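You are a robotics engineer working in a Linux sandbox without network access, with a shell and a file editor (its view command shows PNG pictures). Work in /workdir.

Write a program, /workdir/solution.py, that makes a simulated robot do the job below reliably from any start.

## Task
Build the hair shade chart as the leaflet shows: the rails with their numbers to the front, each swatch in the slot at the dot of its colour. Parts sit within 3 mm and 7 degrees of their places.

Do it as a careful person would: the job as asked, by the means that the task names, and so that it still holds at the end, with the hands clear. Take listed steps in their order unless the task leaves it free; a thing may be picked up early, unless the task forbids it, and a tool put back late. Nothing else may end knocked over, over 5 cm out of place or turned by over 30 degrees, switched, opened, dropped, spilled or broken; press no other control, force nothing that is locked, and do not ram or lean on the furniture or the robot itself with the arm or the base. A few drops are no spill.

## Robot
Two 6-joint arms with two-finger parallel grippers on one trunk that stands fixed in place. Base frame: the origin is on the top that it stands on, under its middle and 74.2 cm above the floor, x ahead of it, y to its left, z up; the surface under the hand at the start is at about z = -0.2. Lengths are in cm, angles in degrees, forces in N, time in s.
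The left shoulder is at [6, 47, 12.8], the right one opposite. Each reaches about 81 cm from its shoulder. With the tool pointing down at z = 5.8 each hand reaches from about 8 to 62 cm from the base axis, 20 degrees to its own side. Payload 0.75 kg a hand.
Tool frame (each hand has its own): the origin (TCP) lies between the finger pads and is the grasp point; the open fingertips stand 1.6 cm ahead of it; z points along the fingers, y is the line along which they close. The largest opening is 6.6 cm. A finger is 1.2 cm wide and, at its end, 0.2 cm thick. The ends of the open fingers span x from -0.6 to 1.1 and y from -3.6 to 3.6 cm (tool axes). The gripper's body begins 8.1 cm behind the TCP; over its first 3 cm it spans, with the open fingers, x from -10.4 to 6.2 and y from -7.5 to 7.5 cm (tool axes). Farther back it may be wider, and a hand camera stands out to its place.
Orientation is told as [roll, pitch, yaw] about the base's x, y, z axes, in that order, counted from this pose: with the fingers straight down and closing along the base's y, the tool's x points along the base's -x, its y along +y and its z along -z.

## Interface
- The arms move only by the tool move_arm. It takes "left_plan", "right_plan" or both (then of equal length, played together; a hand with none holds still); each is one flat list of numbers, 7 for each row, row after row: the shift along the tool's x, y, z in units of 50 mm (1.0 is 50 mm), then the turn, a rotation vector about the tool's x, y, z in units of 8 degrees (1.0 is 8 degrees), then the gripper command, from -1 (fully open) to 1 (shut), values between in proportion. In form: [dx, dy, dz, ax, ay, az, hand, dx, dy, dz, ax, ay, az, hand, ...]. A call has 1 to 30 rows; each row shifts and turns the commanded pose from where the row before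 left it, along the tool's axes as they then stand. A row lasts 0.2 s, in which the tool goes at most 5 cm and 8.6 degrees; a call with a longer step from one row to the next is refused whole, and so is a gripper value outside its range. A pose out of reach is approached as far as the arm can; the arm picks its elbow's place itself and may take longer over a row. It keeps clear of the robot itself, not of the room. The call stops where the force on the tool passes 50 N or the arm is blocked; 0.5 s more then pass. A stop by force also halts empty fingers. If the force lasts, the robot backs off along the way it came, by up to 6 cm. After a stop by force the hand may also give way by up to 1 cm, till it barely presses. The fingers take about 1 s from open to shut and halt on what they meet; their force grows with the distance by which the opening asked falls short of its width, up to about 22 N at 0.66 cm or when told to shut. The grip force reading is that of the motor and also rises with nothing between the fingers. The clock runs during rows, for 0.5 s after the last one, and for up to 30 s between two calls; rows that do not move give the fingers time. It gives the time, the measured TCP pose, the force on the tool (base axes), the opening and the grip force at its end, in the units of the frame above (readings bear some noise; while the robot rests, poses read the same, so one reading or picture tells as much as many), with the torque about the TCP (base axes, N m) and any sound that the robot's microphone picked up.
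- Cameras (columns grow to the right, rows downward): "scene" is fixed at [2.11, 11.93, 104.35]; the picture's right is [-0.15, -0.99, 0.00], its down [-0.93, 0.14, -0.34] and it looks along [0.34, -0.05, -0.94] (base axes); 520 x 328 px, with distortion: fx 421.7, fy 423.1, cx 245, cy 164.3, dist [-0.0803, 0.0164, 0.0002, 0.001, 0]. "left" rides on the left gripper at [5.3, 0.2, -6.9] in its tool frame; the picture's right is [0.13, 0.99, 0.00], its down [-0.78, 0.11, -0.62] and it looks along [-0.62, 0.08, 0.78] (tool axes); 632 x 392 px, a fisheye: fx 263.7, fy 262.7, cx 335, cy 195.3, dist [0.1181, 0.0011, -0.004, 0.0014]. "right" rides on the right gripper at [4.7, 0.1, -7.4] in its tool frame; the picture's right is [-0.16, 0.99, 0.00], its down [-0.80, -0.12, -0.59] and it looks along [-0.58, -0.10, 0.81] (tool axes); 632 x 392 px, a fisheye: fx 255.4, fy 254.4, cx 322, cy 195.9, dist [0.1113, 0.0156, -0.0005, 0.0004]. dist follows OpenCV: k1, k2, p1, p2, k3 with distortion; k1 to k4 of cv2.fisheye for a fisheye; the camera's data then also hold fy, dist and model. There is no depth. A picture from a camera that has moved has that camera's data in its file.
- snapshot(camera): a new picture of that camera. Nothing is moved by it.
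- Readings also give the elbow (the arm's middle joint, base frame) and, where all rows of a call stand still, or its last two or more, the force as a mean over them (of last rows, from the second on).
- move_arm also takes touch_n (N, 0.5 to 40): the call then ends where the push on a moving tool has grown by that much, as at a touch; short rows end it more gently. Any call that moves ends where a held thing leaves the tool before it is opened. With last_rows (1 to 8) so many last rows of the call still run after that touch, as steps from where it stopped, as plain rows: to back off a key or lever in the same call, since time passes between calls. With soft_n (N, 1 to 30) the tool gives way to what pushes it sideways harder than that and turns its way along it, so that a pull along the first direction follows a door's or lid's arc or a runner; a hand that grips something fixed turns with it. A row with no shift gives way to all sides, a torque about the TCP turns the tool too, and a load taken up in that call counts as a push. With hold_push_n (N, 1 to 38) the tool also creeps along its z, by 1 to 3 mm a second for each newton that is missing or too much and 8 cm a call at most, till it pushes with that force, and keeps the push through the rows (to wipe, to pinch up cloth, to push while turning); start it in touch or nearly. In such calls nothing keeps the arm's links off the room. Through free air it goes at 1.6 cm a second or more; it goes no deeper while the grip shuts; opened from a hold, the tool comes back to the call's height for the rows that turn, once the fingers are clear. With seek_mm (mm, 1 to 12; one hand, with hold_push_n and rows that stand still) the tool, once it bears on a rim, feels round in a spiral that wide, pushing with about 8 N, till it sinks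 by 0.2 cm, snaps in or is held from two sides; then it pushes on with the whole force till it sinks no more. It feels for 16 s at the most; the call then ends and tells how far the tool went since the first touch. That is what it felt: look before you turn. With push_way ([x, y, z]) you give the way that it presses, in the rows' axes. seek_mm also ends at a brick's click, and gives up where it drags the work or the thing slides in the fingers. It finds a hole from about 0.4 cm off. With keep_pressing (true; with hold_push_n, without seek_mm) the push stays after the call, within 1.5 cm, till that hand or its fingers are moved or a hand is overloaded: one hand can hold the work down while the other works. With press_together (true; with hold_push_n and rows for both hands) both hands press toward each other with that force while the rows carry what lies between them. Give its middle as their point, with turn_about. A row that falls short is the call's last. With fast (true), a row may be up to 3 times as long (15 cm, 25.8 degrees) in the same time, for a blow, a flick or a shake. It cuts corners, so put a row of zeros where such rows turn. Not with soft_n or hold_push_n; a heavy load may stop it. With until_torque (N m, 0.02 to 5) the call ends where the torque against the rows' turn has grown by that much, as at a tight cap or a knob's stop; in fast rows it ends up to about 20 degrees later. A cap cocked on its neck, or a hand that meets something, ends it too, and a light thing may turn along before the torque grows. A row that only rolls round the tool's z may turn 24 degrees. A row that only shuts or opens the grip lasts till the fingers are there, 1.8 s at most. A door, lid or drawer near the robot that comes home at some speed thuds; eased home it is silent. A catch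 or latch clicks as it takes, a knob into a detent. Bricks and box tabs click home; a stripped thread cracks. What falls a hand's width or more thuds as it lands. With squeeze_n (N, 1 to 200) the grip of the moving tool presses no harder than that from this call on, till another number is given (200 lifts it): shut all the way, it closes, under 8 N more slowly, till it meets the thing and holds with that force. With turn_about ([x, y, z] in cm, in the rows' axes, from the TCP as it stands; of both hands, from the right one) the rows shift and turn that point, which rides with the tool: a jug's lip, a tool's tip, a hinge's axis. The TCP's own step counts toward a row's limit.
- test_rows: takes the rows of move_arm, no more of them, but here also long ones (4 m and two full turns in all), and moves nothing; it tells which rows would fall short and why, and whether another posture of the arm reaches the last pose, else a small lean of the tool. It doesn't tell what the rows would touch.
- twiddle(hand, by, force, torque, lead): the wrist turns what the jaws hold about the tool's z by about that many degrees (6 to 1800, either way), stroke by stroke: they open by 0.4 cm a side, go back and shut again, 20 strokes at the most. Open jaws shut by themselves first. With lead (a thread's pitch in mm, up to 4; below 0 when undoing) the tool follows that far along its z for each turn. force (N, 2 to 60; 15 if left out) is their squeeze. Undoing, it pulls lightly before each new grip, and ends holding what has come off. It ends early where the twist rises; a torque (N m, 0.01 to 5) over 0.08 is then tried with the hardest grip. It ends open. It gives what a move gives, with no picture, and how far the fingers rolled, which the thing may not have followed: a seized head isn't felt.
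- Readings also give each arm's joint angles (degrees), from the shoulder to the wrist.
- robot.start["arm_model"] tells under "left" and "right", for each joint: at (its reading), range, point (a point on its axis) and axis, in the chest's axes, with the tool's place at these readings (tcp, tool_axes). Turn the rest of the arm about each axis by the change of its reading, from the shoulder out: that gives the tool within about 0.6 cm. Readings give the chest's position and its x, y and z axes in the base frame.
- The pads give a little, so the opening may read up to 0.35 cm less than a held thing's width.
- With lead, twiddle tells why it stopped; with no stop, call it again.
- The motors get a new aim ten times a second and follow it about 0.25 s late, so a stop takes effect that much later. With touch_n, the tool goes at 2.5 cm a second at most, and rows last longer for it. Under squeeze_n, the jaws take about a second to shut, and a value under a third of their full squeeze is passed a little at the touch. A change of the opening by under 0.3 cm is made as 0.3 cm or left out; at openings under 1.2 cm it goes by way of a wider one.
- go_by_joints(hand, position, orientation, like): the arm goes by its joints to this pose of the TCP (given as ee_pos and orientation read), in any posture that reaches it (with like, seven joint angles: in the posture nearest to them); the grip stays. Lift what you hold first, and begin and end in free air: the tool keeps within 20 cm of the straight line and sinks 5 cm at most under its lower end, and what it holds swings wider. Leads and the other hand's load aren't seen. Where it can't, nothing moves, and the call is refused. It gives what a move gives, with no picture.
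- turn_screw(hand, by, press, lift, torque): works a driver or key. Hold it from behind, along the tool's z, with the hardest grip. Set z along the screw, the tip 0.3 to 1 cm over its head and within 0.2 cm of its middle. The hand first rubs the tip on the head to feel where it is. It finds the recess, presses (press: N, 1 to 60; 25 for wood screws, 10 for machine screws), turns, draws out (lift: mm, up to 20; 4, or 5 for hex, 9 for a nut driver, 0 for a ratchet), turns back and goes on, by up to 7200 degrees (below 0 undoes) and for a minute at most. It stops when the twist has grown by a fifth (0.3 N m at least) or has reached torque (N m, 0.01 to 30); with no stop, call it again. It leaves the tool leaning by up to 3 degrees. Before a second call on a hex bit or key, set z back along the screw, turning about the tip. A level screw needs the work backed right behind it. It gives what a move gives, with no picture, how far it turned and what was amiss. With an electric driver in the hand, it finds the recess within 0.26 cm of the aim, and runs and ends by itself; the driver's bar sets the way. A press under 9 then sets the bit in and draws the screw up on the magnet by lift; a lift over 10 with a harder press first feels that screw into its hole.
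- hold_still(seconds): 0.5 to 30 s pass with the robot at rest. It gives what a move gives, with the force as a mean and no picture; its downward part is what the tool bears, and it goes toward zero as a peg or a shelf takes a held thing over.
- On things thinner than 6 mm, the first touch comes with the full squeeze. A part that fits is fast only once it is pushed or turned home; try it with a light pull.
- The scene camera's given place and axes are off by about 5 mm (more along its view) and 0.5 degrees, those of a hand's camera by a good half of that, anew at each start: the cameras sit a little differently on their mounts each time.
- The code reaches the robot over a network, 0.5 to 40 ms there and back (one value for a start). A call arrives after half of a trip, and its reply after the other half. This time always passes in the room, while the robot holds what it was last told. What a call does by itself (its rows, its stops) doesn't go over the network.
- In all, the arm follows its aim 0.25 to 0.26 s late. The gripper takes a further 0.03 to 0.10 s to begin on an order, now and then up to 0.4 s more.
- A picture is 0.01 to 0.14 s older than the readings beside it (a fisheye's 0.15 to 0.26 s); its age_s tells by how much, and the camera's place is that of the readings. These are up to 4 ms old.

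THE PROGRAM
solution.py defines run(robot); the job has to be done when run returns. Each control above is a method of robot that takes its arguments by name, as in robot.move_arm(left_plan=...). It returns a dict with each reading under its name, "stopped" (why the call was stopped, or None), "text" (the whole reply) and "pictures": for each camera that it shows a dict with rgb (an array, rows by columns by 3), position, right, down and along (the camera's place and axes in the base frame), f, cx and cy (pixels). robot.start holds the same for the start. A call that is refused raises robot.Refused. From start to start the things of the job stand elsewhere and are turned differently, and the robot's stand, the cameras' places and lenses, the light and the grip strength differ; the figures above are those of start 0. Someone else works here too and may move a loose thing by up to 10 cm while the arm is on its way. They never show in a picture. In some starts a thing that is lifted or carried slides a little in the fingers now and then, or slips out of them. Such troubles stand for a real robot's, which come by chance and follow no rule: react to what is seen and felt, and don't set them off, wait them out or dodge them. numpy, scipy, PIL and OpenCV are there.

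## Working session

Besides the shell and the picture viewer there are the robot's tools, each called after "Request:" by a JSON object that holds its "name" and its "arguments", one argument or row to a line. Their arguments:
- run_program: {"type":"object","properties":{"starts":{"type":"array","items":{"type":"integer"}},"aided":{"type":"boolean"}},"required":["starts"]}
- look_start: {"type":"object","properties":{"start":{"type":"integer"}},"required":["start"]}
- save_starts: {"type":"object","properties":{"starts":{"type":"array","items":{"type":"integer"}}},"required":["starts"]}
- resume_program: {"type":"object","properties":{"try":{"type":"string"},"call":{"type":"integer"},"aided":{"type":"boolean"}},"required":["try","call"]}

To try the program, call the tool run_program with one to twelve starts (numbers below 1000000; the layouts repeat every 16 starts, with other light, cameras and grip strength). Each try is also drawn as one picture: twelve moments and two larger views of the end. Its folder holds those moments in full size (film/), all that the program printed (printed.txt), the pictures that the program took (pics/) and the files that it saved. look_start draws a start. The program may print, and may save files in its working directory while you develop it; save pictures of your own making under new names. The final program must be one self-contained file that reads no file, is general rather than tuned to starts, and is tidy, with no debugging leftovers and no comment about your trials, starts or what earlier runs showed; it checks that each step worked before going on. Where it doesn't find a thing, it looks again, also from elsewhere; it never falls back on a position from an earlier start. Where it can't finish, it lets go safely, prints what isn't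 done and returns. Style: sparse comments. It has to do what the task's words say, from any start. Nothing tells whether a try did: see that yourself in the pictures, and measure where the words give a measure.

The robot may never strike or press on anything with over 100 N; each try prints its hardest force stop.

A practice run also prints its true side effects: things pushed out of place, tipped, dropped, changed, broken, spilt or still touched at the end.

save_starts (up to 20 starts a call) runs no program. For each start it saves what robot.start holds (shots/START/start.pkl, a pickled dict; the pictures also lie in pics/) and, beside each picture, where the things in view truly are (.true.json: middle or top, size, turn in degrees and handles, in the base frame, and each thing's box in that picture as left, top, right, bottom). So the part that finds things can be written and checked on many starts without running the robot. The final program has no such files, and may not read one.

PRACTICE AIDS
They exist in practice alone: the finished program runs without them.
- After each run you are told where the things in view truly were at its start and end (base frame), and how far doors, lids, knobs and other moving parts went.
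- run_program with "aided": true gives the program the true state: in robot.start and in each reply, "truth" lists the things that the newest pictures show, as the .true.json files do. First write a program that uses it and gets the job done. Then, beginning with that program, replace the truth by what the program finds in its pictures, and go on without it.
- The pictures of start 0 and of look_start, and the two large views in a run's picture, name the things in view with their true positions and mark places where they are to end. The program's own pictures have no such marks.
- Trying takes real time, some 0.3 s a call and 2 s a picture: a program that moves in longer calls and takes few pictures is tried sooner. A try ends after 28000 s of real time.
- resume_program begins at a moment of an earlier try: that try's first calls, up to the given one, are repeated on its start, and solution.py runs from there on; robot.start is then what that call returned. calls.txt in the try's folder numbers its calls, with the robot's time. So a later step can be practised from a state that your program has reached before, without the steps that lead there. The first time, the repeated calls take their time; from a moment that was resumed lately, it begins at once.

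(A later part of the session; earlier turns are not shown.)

Request:
{"name": "run_program", "arguments": {
  "starts": [0,1,2,3,4,5,6,7],
  "aided": true
}}

```text
start 0: the program ran to its end; ended at 127 s after 57 calls; force stops 0; side effects: none; picture: runs/030_start0/film.png
truly, at the start (base frame, cm): header sign middle [45.9, 39.4, 5.9], turned 96.0 degrees; natural shade rail middle [38.5, 39.6, 1.4], turned 88.0 degrees; hair swatch middle [37.3, -13.0, 4.1], turned 96.0 degrees; hair swatch middle [29.8, -23.3, 4.1], turned -84.0 degrees; hair swatch middle [38.2, -22.5, 4.1], turned 90.0 degrees; hair swatch middle [28.8, -13.8, 4.1], turned -84.0 degrees; hair swatch middle [38.7, -27.2, 4.1], turned -84.0 degrees; warm shade rail middle [29.1, 39.0, 1.4], turned 96.0 degrees; hair swatch middle [45.7, -12.1, 4.1], turned 96.0 degrees; hair swatch middle [45.2, -7.4, 4.1], turned 96.0 degrees; hair swatch middle [29.3, -18.5, 4.1], turned -84.0 degrees; hair swatch middle [30.3, -28.0, 4.1], turned -84.0 degrees; hair swatch middle [39.7, -16.6, 4.1], turned 94.0 degrees; cool shade rail middle [22.2, 38.4, 1.4], turned -84.0 degrees; hair swatch middle [46.6, -21.6, 4.1], turned 96.0 degrees; hair swatch middle [28.4, -9.0, 4.1], turned -84.0 degrees
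truly, at the end (base frame, cm): header sign middle [40.3, 32.1, 5.5], turned 115.0 degrees; natural shade rail middle [38.5, 39.6, 1.4], turned 88.0 degrees; hair swatch middle [37.3, -13.0, 4.1], turned 96.0 degrees; hair swatch middle [29.8, -23.3, 4.1], turned -84.0 degrees; hair swatch middle [38.2, -22.5, 4.1], turned 90.0 degrees; hair swatch middle [28.8, -13.8, 4.1], turned -84.0 degrees; hair swatch middle [38.7, -27.2, 4.1], turned -84.0 degrees; warm shade rail middle [29.1, 39.0, 1.4], turned 96.0 degrees; hair swatch middle [45.7, -12.1, 4.1], turned 96.0 degrees; hair swatch middle [45.2, -7.4, 4.1], turned 96.0 degrees; hair swatch middle [29.3, -18.5, 4.1], turned -84.0 degrees; hair swatch middle [30.3, -28.0, 4.1], turned -84.0 degrees; hair swatch middle [39.7, -16.6, 4.1], turned 94.0 degrees; cool shade rail middle [22.2, 38.4, 1.4], turned -84.0 degrees; hair swatch middle [46.6, -21.6, 4.1], turned 96.0 degrees; hair swatch middle [28.4, -9.0, 4.1], turned -84.0 degrees
header sign: injected

start 1: the program ran to its end; ended at 125 s after 57 calls; force stops 0; side effects: none; picture: runs/030_start1/film.png
truly, at the start (base frame, cm): header sign middle [43.7, 38.6, 5.3], turned 96.0 degrees; natural shade rail middle [37.5, 38.1, 0.9], turned 106.0 degrees; hair swatch middle [37.5, -18.3, 3.5], turned 96.0 degrees; hair swatch middle [29.7, -23.7, 3.5], turned -84.0 degrees; hair swatch middle [40.5, -25.5, 3.5], turned -110.0 degrees; hair swatch middle [28.8, -14.4, 3.5], turned -84.0 degrees; hair swatch middle [45.2, -12.8, 3.5], turned 96.0 degrees; warm shade rail middle [30.4, 37.5, 0.9], turned 98.0 degrees; hair swatch middle [48.6, -25.6, 3.5], turned 89.0 degrees; hair swatch middle [37.9, -22.9, 3.5],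 turned -84.0 degrees; hair swatch middle [29.2, -19.0, 3.5], turned -84.0 degrees; hair swatch middle [30.1, -28.3, 3.5], turned -84.0 degrees; hair swatch middle [36.6, -9.0, 3.5], turned 96.0 degrees; cool shade rail middle [22.4, 36.6, 0.9], turned -84.0 degrees; hair swatch middle [46.1, -22.1, 3.5], turned -84.0 degrees; hair swatch middle [28.3, -9.8, 3.5], turned -84.0 degrees
truly, at the end (base frame, cm): header sign middle [43.7, 38.7, 5.3], turned 96.0 degrees; natural shade rail middle [37.5, 38.1, 0.9], turned 106.0 degrees; hair swatch middle [37.5, -18.3, 3.5], turned 96.0 degrees; hair swatch middle [29.7, -23.7, 3.5], turned -84.0 degrees; hair swatch middle [40.5, -25.5, 3.5], turned -110.0 degrees; hair swatch middle [28.8, -14.4, 3.5], turned -84.0 degrees; hair swatch middle [45.2, -12.8, 3.5], turned 96.0 degrees; warm shade rail middle [30.4, 37.5, 0.9], turned 98.0 degrees; hair swatch middle [48.6, -25.6, 3.5], turned 89.0 degrees; hair swatch middle [37.9, -22.9, 3.5], turned -84.0 degrees; hair swatch middle [29.2, -19.0, 3.5], turned -84.0 degrees; hair swatch middle [30.1, -28.3, 3.5], turned -84.0 degrees; hair swatch middle [36.6, -9.0, 3.5], turned 96.0 degrees; cool shade rail middle [22.4, 36.6, 0.9], turned -84.0 degrees; hair swatch middle [46.1, -22.1, 3.5], turned -84.0 degrees; hair swatch middle [28.3, -9.8, 3.5], turned -84.0 degrees
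header sign: injected

start 2: the program ran to its end; ended at 139 s after 60 calls; force stops 0; side effects: none; picture: runs/030_start2/film.png
truly, at the start (base frame, cm): header sign middle [42.6, 32.9, 5.3], turned 96.0 degrees; natural shade rail middle [30.5, 30.5, 0.9], turned 96.0 degrees; hair swatch middle [41.0, -33.5, 3.5], turned 97.0 degrees; hair swatch middle [32.0, -29.8, 3.5], turned -83.0 degrees; hair swatch middle [39.2, -19.3, 3.5], turned -83.0 degrees; hair swatch middle [30.8, -20.4, 3.5], turned -83.0 degrees; hair swatch middle [44.8, -14.1, 3.5], turned 98.0 degrees; warm shade rail middle [36.6, 33.1, 0.9], turned 97.0 degrees; hair swatch middle [38.6, -14.6, 3.5], turned 97.0 degrees; hair swatch middle [38.1, -27.9, 3.5], turned -90.0 degrees; hair swatch middle [31.4, -25.1, 3.5], turned -83.0 degrees; hair swatch middle [32.6, -34.5, 3.5], turned -83.0 degrees; hair swatch middle [47.5, -18.3, 3.5], turned -83.0 degrees; cool shade rail middle [22.8, 31.4, 0.9], turned -83.0 degrees; hair swatch middle [47.2, -33.9, 3.5], turned 87.0 degrees; hair swatch middle [30.2, -15.7, 3.5], turned -83.0 degrees
truly, at the end (base frame, cm): header sign middle [43.6, 10.9, 11.7], turned 97.0 degrees; natural shade rail middle [30.5, 30.5, 0.9], turned 96.0 degrees; hair swatch middle [41.0, -33.5, 3.5], turned 97.0 degrees; hair swatch middle [32.0, -29.8, 3.5], turned -83.0 degrees; hair swatch middle [39.2, -19.3, 3.5], turned -83.0 degrees; hair swatch middle [30.8, -20.4, 3.5], turned -83.0 degrees; hair swatch middle [44.8, -14.1, 3.5], turned 98.0 degrees; warm shade rail middle [36.6, 33.1, 0.9], turned 97.0 degrees; hair swatch middle [38.6, -14.6, 3.5], turned 97.0 degrees; hair swatch middle [38.1, -27.9, 3.5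], turned -90.0 degrees; hair swatch middle [31.4, -25.1, 3.5], turned -83.0 degrees; hair swatch middle [32.6, -34.5, 3.5], turned -83.0 degrees; hair swatch middle [47.5, -18.3, 3.5], turned -83.0 degrees; cool shade rail middle [22.8, 31.4, 0.9], turned -83.0 degrees; hair swatch middle [30.2, -15.7, 3.5], turned -83.0 degrees; hair swatch middle [39.8, -24.0, 3.5], turned 97.0 degrees
header sign: injected

start 3: the program ran to its end; ended at 126 s after 57 calls; force stops 0; side effects: none; picture: runs/030_start3/film.png
truly, at the start (base frame, cm): header sign middle [36.7, 26.9, 5.1], turned 102.0 degrees; natural shade rail middle [31.2, 24.8, 0.9], turned 93.0 degrees; hair swatch middle [37.3, -28.6, 3.4], turned 102.0 degrees; hair swatch middle [30.4, -34.7, 3.4], turned -78.0 degrees; hair swatch middle [35.3, -19.8, 3.4], turned 102.0 degrees; hair swatch middle [28.5, -25.9, 3.4], turned -78.0 degrees; hair swatch middle [39.2, -37.5, 3.4], turned 102.0 degrees; warm shade rail middle [22.9, 23.8, 0.9], turned 102.0 degrees; hair swatch middle [44.7, -36.0, 3.4], turned 108.0 degrees; hair swatch middle [44.1, -22.5, 3.4], turned -78.0 degrees; hair swatch middle [29.4, -30.3, 3.4], turned -78.0 degrees; hair swatch middle [31.4, -39.2, 3.4], turned -78.0 degrees; hair swatch middle [46.1, -31.3, 3.4], turned -79.0 degrees; cool shade rail middle [16.4, 22.4, 0.9], turned -78.0 degrees; hair swatch middle [36.3, -24.2, 3.4], turned 102.0 degrees; hair swatch middle [27.5, -21.5, 3.4], turned -78.0 degrees
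truly, at the end (base frame, cm): header sign middle [37.4, 14.3, 5.1], turned 102.0 degrees; natural shade rail middle [31.2, 24.8, 0.9], turned 93.0 degrees; hair swatch middle [37.3, -28.6, 3.4], turned 102.0 degrees; hair swatch middle [30.4, -34.7, 3.4], turned -78.0 degrees; hair swatch middle [35.3, -19.8, 3.4], turned 102.0 degrees; hair swatch middle [28.5, -25.9, 3.4], turned -78.0 degrees; hair swatch middle [39.2, -37.5, 3.4], turned 102.0 degrees; warm shade rail middle [22.9, 23.8, 0.9], turned 102.0 degrees; hair swatch middle [44.7, -36.0, 3.4], turned 108.0 degrees; hair swatch middle [44.1, -22.5, 3.4], turned -78.0 degrees; hair swatch middle [29.4, -30.3, 3.4], turned -78.0 degrees; hair swatch middle [31.4, -39.2, 3.4], turned -78.0 degrees; hair swatch middle [46.1, -31.3, 3.4], turned -79.0 degrees; cool shade rail middle [16.4, 22.4, 0.9], turned -78.0 degrees; hair swatch middle [36.3, -24.2, 3.4], turned 102.0 degrees; hair swatch middle [27.5, -21.5, 3.4], turned -78.0 degrees
header sign: injected

start 4: the program ran to its end; ended at 124 s after 57 calls; force stops 0; side effects: none; picture: runs/030_start4/film.png
truly, at the start (base frame, cm): header sign middle [37.0, 28.7, 5.4], turned 99.0 degrees; natural shade rail middle [31.5, 24.8, 1.2], turned -84.0 degrees; hair swatch middle [45.8, -34.7, 3.6], turned 99.0 degrees; hair swatch middle [29.5, -32.8, 3.6], turned -81.0 degrees; hair swatch middle [43.7, -21.5, 3.6], turned 99.0 degrees; hair swatch middle [28.1, -24.0, 3.6], turned -81.0 degrees; hair swatch middle [44.4, -25.9, 3.6], turned 101.0 degrees; warm shade rail middle [25.5, 25.3, 1.2], turned -81.0 degrees; hair swatch middle [35.3, -33.3, 3.6], turned 111.0 degrees; hair swatch middle [38.0, -35.9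, 3.6], turned -81.0 degrees; hair swatch middle [28.8, -28.4, 3.6], turned -81.0 degrees; hair swatch middle [30.2, -37.2, 3.6], turned -81.0 degrees; hair swatch middle [35.2, -18.3, 3.6], turned 101.0 degrees; cool shade rail middle [19.0, 24.2, 1.2], turned -81.0 degrees; hair swatch middle [42.2, -30.7, 3.6], turned -75.0 degrees; hair swatch middle [27.4, -19.6, 3.6], turned -81.0 degrees
truly, at the end (base frame, cm): header sign middle [37.6, 23.5, 5.4], turned 99.0 degrees; natural shade rail middle [31.5, 24.8, 1.2], turned -84.0 degrees; hair swatch middle [45.8, -34.7, 3.6], turned 99.0 degrees; hair swatch middle [29.5, -32.8, 3.6], turned -81.0 degrees; hair swatch middle [43.7, -21.5, 3.6], turned 99.0 degrees; hair swatch middle [28.1, -24.0, 3.6], turned -81.0 degrees; hair swatch middle [44.4, -25.9, 3.6], turned 101.0 degrees; warm shade rail middle [25.5, 25.3, 1.2], turned -81.0 degrees; hair swatch middle [35.3, -33.3, 3.6], turned 111.0 degrees; hair swatch middle [38.0, -35.9, 3.6], turned -81.0 degrees; hair swatch middle [28.8, -28.4, 3.6], turned -81.0 degrees; hair swatch middle [30.2, -37.2, 3.6], turned -81.0 degrees; hair swatch middle [35.2, -18.3, 3.6], turned 101.0 degrees; cool shade rail middle [19.0, 24.2, 1.2], turned -81.0 degrees; hair swatch middle [42.2, -30.7, 3.6], turned -75.0 degrees; hair swatch middle [27.4, -19.6, 3.6], turned -81.0 degrees
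header sign: injected

start 5: the program ran to its end; ended at 124 s after 57 calls; force stops 0; side effects: none; picture: runs/030_start5/film.png
truly, at the start (base frame, cm): header sign middle [49.8, 32.1, 5.6], turned 85.0 degrees; natural shade rail middle [41.8, 31.1, 1.1], turned -93.0 degrees; hair swatch middle [40.0, -33.9, 3.8], turned -95.0 degrees; hair swatch middle [23.7, -27.6, 3.8], turned -95.0 degrees; hair swatch middle [33.4, -14.2, 3.8], turned -93.0 degrees; hair swatch middle [24.6, -18.1, 3.8], turned -95.0 degrees; hair swatch middle [41.4, -19.7, 3.8], turned 85.0 degrees; warm shade rail middle [35.0, 33.5, 1.1], turned -95.0 degrees; hair swatch middle [40.9, -24.4, 3.8], turned -95.0 degrees; hair swatch middle [38.2, -27.2, 3.8], turned -103.0 degrees; hair swatch middle [24.1, -22.8, 3.8], turned -95.0 degrees; hair swatch middle [23.2, -32.3, 3.8], turned -95.0 degrees; hair swatch middle [32.1, -28.4, 3.8], turned -101.0 degrees; cool shade rail middle [28.1, 34.2, 1.1], turned -95.0 degrees; hair swatch middle [33.0, -18.9, 3.8], turned -95.0 degrees; hair swatch middle [25.0, -13.4, 3.8], turned -95.0 degrees
truly, at the end (base frame, cm): header sign middle [57.1, 30.4, 0.2], turned 82.0 degrees; natural shade rail middle [41.8, 31.1, 1.1], turned -93.0 degrees; hair swatch middle [40.0, -33.9, 3.8], turned -95.0 degrees; hair swatch middle [23.7, -27.6, 3.8], turned -95.0 degrees; hair swatch middle [33.4, -14.2, 3.8], turned -93.0 degrees; hair swatch middle [24.6, -18.1, 3.8], turned -95.0 degrees; hair swatch middle [41.4, -19.7, 3.8], turned 85.0 degrees; warm shade rail middle [35.0, 33.5, 1.1], turned -95.0 degrees; hair swatch middle [40.9, -24.4, 3.8], turned -95.0 degrees; hair swatch middle [38.2,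 -27.2, 3.8], turned -103.0 degrees; hair swatch middle [24.1, -22.8, 3.8], turned -95.0 degrees; hair swatch middle [23.2, -32.3, 3.8], turned -95.0 degrees; hair swatch middle [32.1, -28.4, 3.8], turned -101.0 degrees; cool shade rail middle [28.1, 34.2, 1.1], turned -95.0 degrees; hair swatch middle [33.0, -18.9, 3.8], turned -95.0 degrees; hair swatch middle [25.0, -13.4, 3.8], turned -95.0 degrees
header sign: injected

start 6: the program ran to its end; ended at 171 s after 68 calls; force stops 0; side effects: none; picture: runs/030_start6/film.png
truly, at the start (base frame, cm): header sign middle [46.6, 30.5, 5.4], turned 88.0 degrees; natural shade rail middle [39.1, 29.1, 1.2], turned -84.0 degrees; hair swatch middle [31.2, -31.7, 3.7], turned -115.0 degrees; hair swatch middle [25.5, -28.3, 3.7], turned -92.0 degrees; hair swatch middle [39.6, -18.0, 3.7], turned 107.0 degrees; hair swatch middle [25.7, -19.2, 3.7], turned -92.0 degrees; hair swatch middle [43.8, -27.9, 3.7], turned -106.0 degrees; warm shade rail middle [32.3, 30.9, 1.2], turned -92.0 degrees; hair swatch middle [38.6, -33.1, 3.7], turned 114.0 degrees; hair swatch middle [33.7, -24.0, 3.7], turned -92.0 degrees; hair swatch middle [25.6, -23.8, 3.7], turned -92.0 degrees; hair swatch middle [25.3, -32.9, 3.7], turned -92.0 degrees; hair swatch middle [33.6, -28.6, 3.7], turned -93.0 degrees; cool shade rail middle [25.6, 31.1, 1.2], turned -92.0 degrees; hair swatch middle [42.0, -15.1, 3.7], turned -94.0 degrees; hair swatch middle [25.8, -14.6, 3.7], turned -92.0 degrees
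truly, at the end (base frame, cm): header sign middle [43.6, 21.1, 9.5], turned 86.0 degrees; natural shade rail middle [39.1, 29.1, 1.2], turned -84.0 degrees; hair swatch middle [31.2, -31.7, 3.7], turned -115.0 degrees; hair swatch middle [25.5, -28.3, 3.7], turned -92.0 degrees; hair swatch middle [39.6, -18.0, 3.7], turned 107.0 degrees; hair swatch middle [25.7, -19.2, 3.7], turned -92.0 degrees; hair swatch middle [43.8, -27.9, 3.7], turned -106.0 degrees; warm shade rail middle [32.3, 30.9, 1.2], turned -92.0 degrees; hair swatch middle [38.6, -33.1, 3.7], turned 114.0 degrees; hair swatch middle [33.7, -24.0, 3.7], turned -92.0 degrees; hair swatch middle [25.6, -23.8, 3.7], turned -92.0 degrees; hair swatch middle [25.3, -32.9, 3.7], turned -92.0 degrees; hair swatch middle [33.6, -28.6, 3.7], turned -93.0 degrees; cool shade rail middle [25.6, 31.1, 1.2], turned -92.0 degrees; hair swatch middle [42.0, -15.1, 3.7], turned -94.0 degrees; hair swatch middle [25.8, -14.6, 3.7], turned -92.0 degrees
header sign: injected

start 7: the program ran to its end; ended at 124 s after 57 calls; force stops 0; side effects: none; picture: runs/030_start7/film.png
truly, at the start (base frame, cm): header sign middle [41.9, 24.8, 5.2], turned 95.0 degrees; natural shade rail middle [35.5, 23.5, 1.0], turned -84.0 degrees; hair swatch middle [42.7, -24.6, 3.5], turned 95.0 degrees; hair swatch middle [27.6, -34.8, 3.5], turned -85.0 degrees; hair swatch middle [42.3, -20.1, 3.5], turned 95.0 degrees; hair swatch middle [26.9, -25.9, 3.5], turned -85.0 degrees; hair swatch middle [46.1, -37.6, 3.5], turned 81.0 degrees; warm shade rail middle [27.5, 24.8, 1.0], turned -84.0 degrees; hair swatch middle [40.9, -28.1, 3.5], turned 95.0 degrees; hair swatch middle [35.9, -38.6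, 3.5], turned -85.0 degrees; hair swatch middle [27.3, -30.4, 3.5], turned -85.0 degrees; hair swatch middle [28.0, -39.3, 3.5], turned -85.0 degrees; hair swatch middle [35.2, -29.7, 3.5], turned 88.0 degrees; cool shade rail middle [21.4, 23.1, 1.0], turned -85.0 degrees; hair swatch middle [34.4, -20.7, 3.5], turned -85.0 degrees; hair swatch middle [26.5, -21.4, 3.5], turned -85.0 degrees
truly, at the end (base frame, cm): header sign middle [44.6, 22.6, 2.1], turned 85.0 degrees; natural shade rail middle [35.5, 23.5, 1.0], turned -84.0 degrees; hair swatch middle [42.7, -24.6, 3.5], turned 95.0 degrees; hair swatch middle [27.6, -34.8, 3.5], turned -85.0 degrees; hair swatch middle [42.3, -20.1, 3.5], turned 95.0 degrees; hair swatch middle [26.9, -25.9, 3.5], turned -85.0 degrees; hair swatch middle [46.1, -37.6, 3.5], turned 81.0 degrees; warm shade rail middle [27.5, 24.8, 1.0], turned -84.0 degrees; hair swatch middle [40.9, -28.1, 3.5], turned 95.0 degrees; hair swatch middle [35.9, -38.6, 3.5], turned -85.0 degrees; hair swatch middle [27.3, -30.4, 3.5], turned -85.0 degrees; hair swatch middle [28.0, -39.3, 3.5], turned -85.0 degrees; hair swatch middle [35.2, -29.7, 3.5], turned 88.0 degrees; cool shade rail middle [21.4, 23.1, 1.0], turned -85.0 degrees; hair swatch middle [34.4, -20.7, 3.5], turned -85.0 degrees; hair swatch middle [26.5, -21.4, 3.5], turned -85.0 degrees
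header sign: injected
```

```bash
cd /workdir && ls && wc -l src/*.py && ls dev runs | head -150 && cat src/80_job.py
```

```text
dev
old
pics
runs
shots
solution.py
src
start0
tmp
   94 src/10_geometry.py
  189 src/20_shapes.py
  185 src/30_vision.py
  217 src/40_world.py
  197 src/50_arm.py
  296 src/60_find.py
  219 src/70_plan.py
   92 src/75_look.py
  276 src/80_job.py
 1765 total
dev:
ba.py
ba_par.py
crop.py
debug.py
ed.py
hist.py
lg.sh
lib.py
lint.py
mem.py
mk.sh
retrack.py
smoke.py
sum.py
t1.py
t10.py
t11.py
t12.py
t13.py
t14.py
t15.py
t16.py
t17.py
t18.py
t19.py
t2.py
t20.py
t21.py
t22.py
t23.py
t24.py
t25.py
t26.py
t27.py
t28.py
t3.py
t4.py
t5.py
t6.py
t7.py
t8.py
t9.py
tr.py
v.py
x1.py
x2.py
x3.py
x4.py
x5.py
x6.py
x7.py
x8.py
x9.py

runs:
002_start1
003_start0
004_start0
004_start14
004_start4
005_start17
005_start3
006_start3
007_start3
008_start0
008_start1
008_start2
008_start3
008_start8
009_start12
009_start15
009_start5
009_start7
010_start1
010_start3
010_start5
011_start3
012_start3
013_start1
013_start3
013_start5
014_start1
014_start3
014_start5
015_start12
015_start2
015_start3
015_start5
015_start7
016_start0
016_start1
016_start10
016_start11
016_start2
016_start3
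016_start4
016_start5
016_start6
016_start7
016_start8
016_start9
017_start10
017_start11
017_start2
017_start3
017_start4
017_start9
018_start100
018_start101
018_start102
018_start103
018_start104
018_start105
018_start106
018_start107
018_start108
018_start109
018_start110
018_start111
019_start104
019_start105
019_start106
019_start107
019_start108
019_start110
019_start111
019_start112
021_start120
021_start121
021_start122
021_start123
022_start124
022_start125
022_start126
022_start127
022_start129
023_start130
023_start131
023_start132
023_start133
023_start134
023_start135
023_start136
023_start137
024_start140
024_start141
024_start142
024_start143
024_start144
# ---------------------------------------------------------------- handling

NUDGED = spread(0.15, 0.02, 1.5, 3)
SLID = np.array([0.04, 0.01, 0.04, 0.7 * DEG, 2.5 * DEG, 0.2 * DEG])


def bring(thing, *poses, speed=0.5, free=True):
    thing.holder.go(*[T @ inv(thing.local()) for T in poses], speed=speed, free=free)


def rise(arm, height, way=EZ):
    arm.go(shift(height * way) @ arm.hand(), speed=0.8)


def holding(arm, hold):
    return abs(arm.gap * arm.world.scale() + 0.1 - hold.width) < 0.15 + 0.15 * hold.width


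def watch(world, thing, hold, both=False):
    """Sees, from that hand or from both, how the part lies in the fingers now."""
    arm = thing.holder
    if not holding(arm, hold):
        raise Setback('it slipped from the fingers')
    world.loosen([thing], SLID, arm.tips())
    for eye in (world.other(arm), arm) if both else (arm,):
        world.look(eye, (thing.parent, SHOVED, world.stand.pose()), (thing, SLID * (20, 1, 15, 3, 6, 1), arm.tips()))


def take(world, plan, thing):
    arm, hold = plan.arm, plan.hold
    depth = hold.depth(thing.shape)
    arm.set_gap(hold.gap + 1)
    travel(world, arm, hold.hand(arm, thing.pose(), depth + 1.5))
    footing = shift(apply(thing.pose(), thing.shape.frames[0].mean(0)) * (1, 1, 0))
    world.loosen([thing], spread(0.12, 0.01, 0.1, 1.2), footing)
    moved = gone(world, [world.look(arm, (thing, 3 * NUDGED, footing))])
    found_again = np.linalg.norm(thing.pose()[:2, 3] - thing.last) < 0.5
    if thing.match < least_match(thing.shape) and not found_again and thing not in moved:
        moved.append(thing)
    for other in moved:
        other.lose()
    if moved:
        raise Setback(f'the {moved[0].name} is not where it was')
    arm.set_gap(hold.gap)
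    for height in (depth + 0.4, min(0.6 * depth, 1), 0):
        arm.go(hold.hand(arm, thing.pose(), height), speed=0.5)
    arm.open(0)
    if not holding(arm, hold):
        thing.lose()
        raise Setback('the fingers missed it')
    world.loosen([thing], NUDGED, shift(thing.pose()[:3, 3]))
    world.look(arm)
    thing.pass_to(arm)
    thing.clamp(hold.grip)


def lift(world, plan, thing):
    arm, source = plan.arm, thing.pose()
    try:
        bring(thing, shift(2.8 * EZ) @ source)
    except Setback:
        bring(thing, shift(2.8 * EZ) @ source, speed=0.25)
    if arm.force[2] < -12:
        bring(thing, source, free=False)
        arm.open(plan.hold.gap)
        raise Setback('it is stuck')
    watch(world, thing, plan.hold)


def release(world, plan, thing, rest):
    """Lets go of a part that should come to rest at this pose, withdraws the hand and sees from two sides if it did."""
    arm, grip = plan.arm, rest @ plan.hold.grip
    arm.open(plan.hold.gap + (1.2 if toppled(grip) else 0))
    thing.put(rest, UNSETTLED)
    rise(arm, plan.hold.depth(thing.shape) + 1.5, grip[:3, 2])
    locate(world, thing, rest, [world.look(arm), world.look(world.other(arm))])


def straighten(world, plan, sign):
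    """Pinches the sign upright if it has tipped against the wall of its groove, and lets it settle in the fingers."""
    for _ in range(5):
        if not sign.mounted or abs(apply(inv(sign.home()) @ sign.pose(), SIGN_HEIGHT * EZ)[0]) < 0.35:
            return
        for height in (1, 0):
            plan.arm.go(plan.hold.hand(plan.arm, sign.home(), height), speed=0.5)
        for gap in (0, plan.hold.width + 0.27):
            plan.arm.open(gap)
        release(world, plan, sign, sign.home())


def set_down(world, plan, thing):
    travel(world, plan.arm, shift(2 * EZ) @ plan.spot @ inv(thing.local()))
    watch(world, thing, plan.hold)
    bring(thing, shift(0.5 * EZ) @ plan.spot)
    for press in (0.08, 0.2):
        bring(thing, shift(-press * EZ) @ plan.spot, speed=0.2, free=False)
        if (thing.pose() - plan.spot)[2, 3] < 0.15:
            break
    release(world, plan, thing, plan.spot)


def swinging(thing, first, last, reach):
    """Poses from first to last between which the wrist swings the part to and fro along x."""
    arm, poses = thing.holder, []
    wrist = apply(inv(thing.local()), arm.chain.wrist * arm.world.scale())
    for i in range(6 if reach else 0):
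        swing = shift(wrist) @ turn(EY, (-1) ** i * reach / wrist[2] / DEG) @ shift(-wrist)
        poses.append(first @ from_twist(to_twist(inv(first) @ last) * (i + 1) / 6) @ swing)
    return poses + [last]


def engage(world, plan, thing, fit, attempt):
    """One go at getting all the lead points through their mouths."""
    slant, depth = fit.entry_slant(plan.roll), fit.depth(plan.roll)
    swing, long = fit.swing * min(1 + attempt / 2, 2), len(fit.leads) > 1
    landing, stop = min(1 + attempt / 4, 1.5) * np.array([fit.landing, fit.stop])

    def at(aside, height, tilt=slant):
        return fit.pose(thing.home(), aside, height, tilt)

    def push(*poses, speed):
        bring(thing, *poses, speed=speed, free=False)
        world.loosen(world.family(world.stand), spread(0.06, 0, 0, 0.25), world.stand.pose())
        world.loosen(world.family(thing.parent), spread(0.02, 0, 0, 0.1), thing.parent.pose())

    for height in (0.6, 0.4, 0.3, 0.25):
        bring(thing, at(landing, height))
        off = np.abs(fit.miss(thing)[0, :2] - landing).max()
        if off < fit.aim:
            break
    if off > 0.45:
        return False
    dip = swinging(thing, at(landing, 0.2), at(landing, -0.3), swing)
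    for further in (1, 1.7, 2.2):
        push(*dip, at(stop * further, -0.55), at(stop / 2, -0.8), speed=0.2)
        if long:
            watch(world, thing, plan.hold, thing is world.sign)
        miss, dip = fit.miss(thing)[0], []
        if miss[2] > -0.08:
            return False
        if miss[2] < -0.4 and not (long and miss[:2] @ unit(stop) < -0.08):
            break
    for _ in range(2):
        aside = np.clip(fit.miss(thing)[0, :2], -np.abs(stop), np.abs(stop))
        push(*swinging(thing, thing.pose(), at(aside, -depth, (plan.roll, 0)), swing), speed=0.4)
        watch(world, thing, plan.hold, thing is world.sign or attempt > 0)
        least = -fit.miss(thing)[:, 2].max()
        if not 0.33 < least < depth - 0.4:
            break
    return least > 0.33 and (np.abs(fit.miss(thing)[:, :2]) < (0.5, 0.7)).all()


def insert(world, plan, thing):
    arm, fit = plan.arm, fit_of(thing.shape, plan.arm)

    def above():
        return fit.pose(thing.home(), fit.landing, 1.3, fit.entry_slant(plan.roll))

    travel(world, arm, above() @ inv(thing.local()))
    for attempt in range(10 if thing is world.sign else 5):
        watch(world, thing, plan.hold, thing is world.sign or attempt > 0)
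        if thing.shape is SWATCH and tilt_of(inv(arm.hand()) @ plan.hold.hand(arm, thing.pose())) > 15:
            raise Setback('it has turned in the fingers')
        try:
            if engage(world, plan, thing, fit, attempt):
                break
        except Setback:
            if not holding(arm, plan.hold):
                raise
        bring(thing, shift(max(0, 0.6 - fit.miss(thing)[:, 2].min()) * EZ) @ thing.pose(), above())
    else:
        raise Setback('it does not go in')
    release(world, plan, thing, thing.home())
    if thing is world.sign:
        straighten(world, plan, thing)


def let_go(world, plan, thing, source):
    """Frees the hand after a setback. A part that it still holds is put down first."""
    arm, hold = plan.arm, plan.hold
    if thing.holder and holding(arm, hold):
        plan.spot = resting_place(world, plan, thing, source)
        with suppress(Setback):
            rise(arm, 2)
            set_down(world, plan, thing)
            return thing.lose()
    with suppress(Setback):
        arm.open(max(hold.gap, arm.gap + 0.6))
    if thing.holder:
        thing.lose()
    rise(arm, 6)


def carry(world, plan, thing):
    source = thing.pose()
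    park(world, world.other(plan.arm))
    try:
        take(world, plan, thing)
        lift(world, plan, thing)
        (insert if plan.spot is None else set_down)(world, plan, thing)
    except Setback:
        if thing.rest is not None and (not thing.holder or holding(plan.arm, plan.hold)):
            thing.failed_grips.append(plan.hold.grip)
        let_go(world, plan, thing, source)
        raise


# ---------------------------------------------------------------- the job

def install(world, thing):
    thing.searched = False
    for _ in range(9):
        if thing.mounted or thing.parent not in world.family(world.stand):
            return
        try:
            for lost in world.things:
                if lost.rest is None and not lost.searched:
                    search(world, lost)
                    lost.searched = True
            plan = Plan(np.inf) if thing.rest is None else plan_step(world, thing)
            if plan.cost > 25:
                return
            carry(world, plan, thing)
        except Setback as setback:
            print(f'{thing.name}: {setback}')


def fill(world, row):
    """Fills a rail outwards from where the right arm's reach ends, so that no swatch is in a camera's way."""
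    row, far = sorted(row, key=lambda swatch: -swatch.seat[1]), []
    while row and row[0].rest is not None and plan_step(world, row[0]).spot is not None:
        far.insert(0, row.pop(0))
    for swatch in far + row:
        install(world, swatch)


def inspect(world):
    """Checks from four sides that every part still sits in its place."""
    views = []
    for arm in world.arms:
        park(world, arm)
    for arm in world.arms:
        views += tour(world, arm, [(-6, 7 * arm.side, 21, -20 * arm.side, -5)])
        park(world, arm)
        views.append(world.look(arm))
    for thing in world.family(world.stand)[1:]:
        if thing.parent.rest is not None:
            locate(world, thing, thing.home(), views)


def undone(world):
    return [thing.name for thing in world.things[2:] if thing not in world.family(world.stand)]


def build(world):
    survey(world)
    for _ in range(3):
        for thing in [world.sign] + world.rails:
            install(world, thing)
        for rail, row in zip(world.rails[::-1], world.rows[::-1]):
            fill(world, [swatch for swatch in row if rail.mounted and not swatch.mounted])
        inspect(world)
        if not undone(world):
            break


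def run(robot):
    world = World(robot)
    try:
        build(world)
    except (Setback, robot.Refused) as setback:
        print(f'Stopped: {setback}')
        for arm in world.arms:
            with suppress(Setback, robot.Refused):
                arm.go(raised(arm.hand(), 20))
    print('Not in place: ' + ', '.join(undone(world)) if undone(world) else 'The chart is complete.')
```

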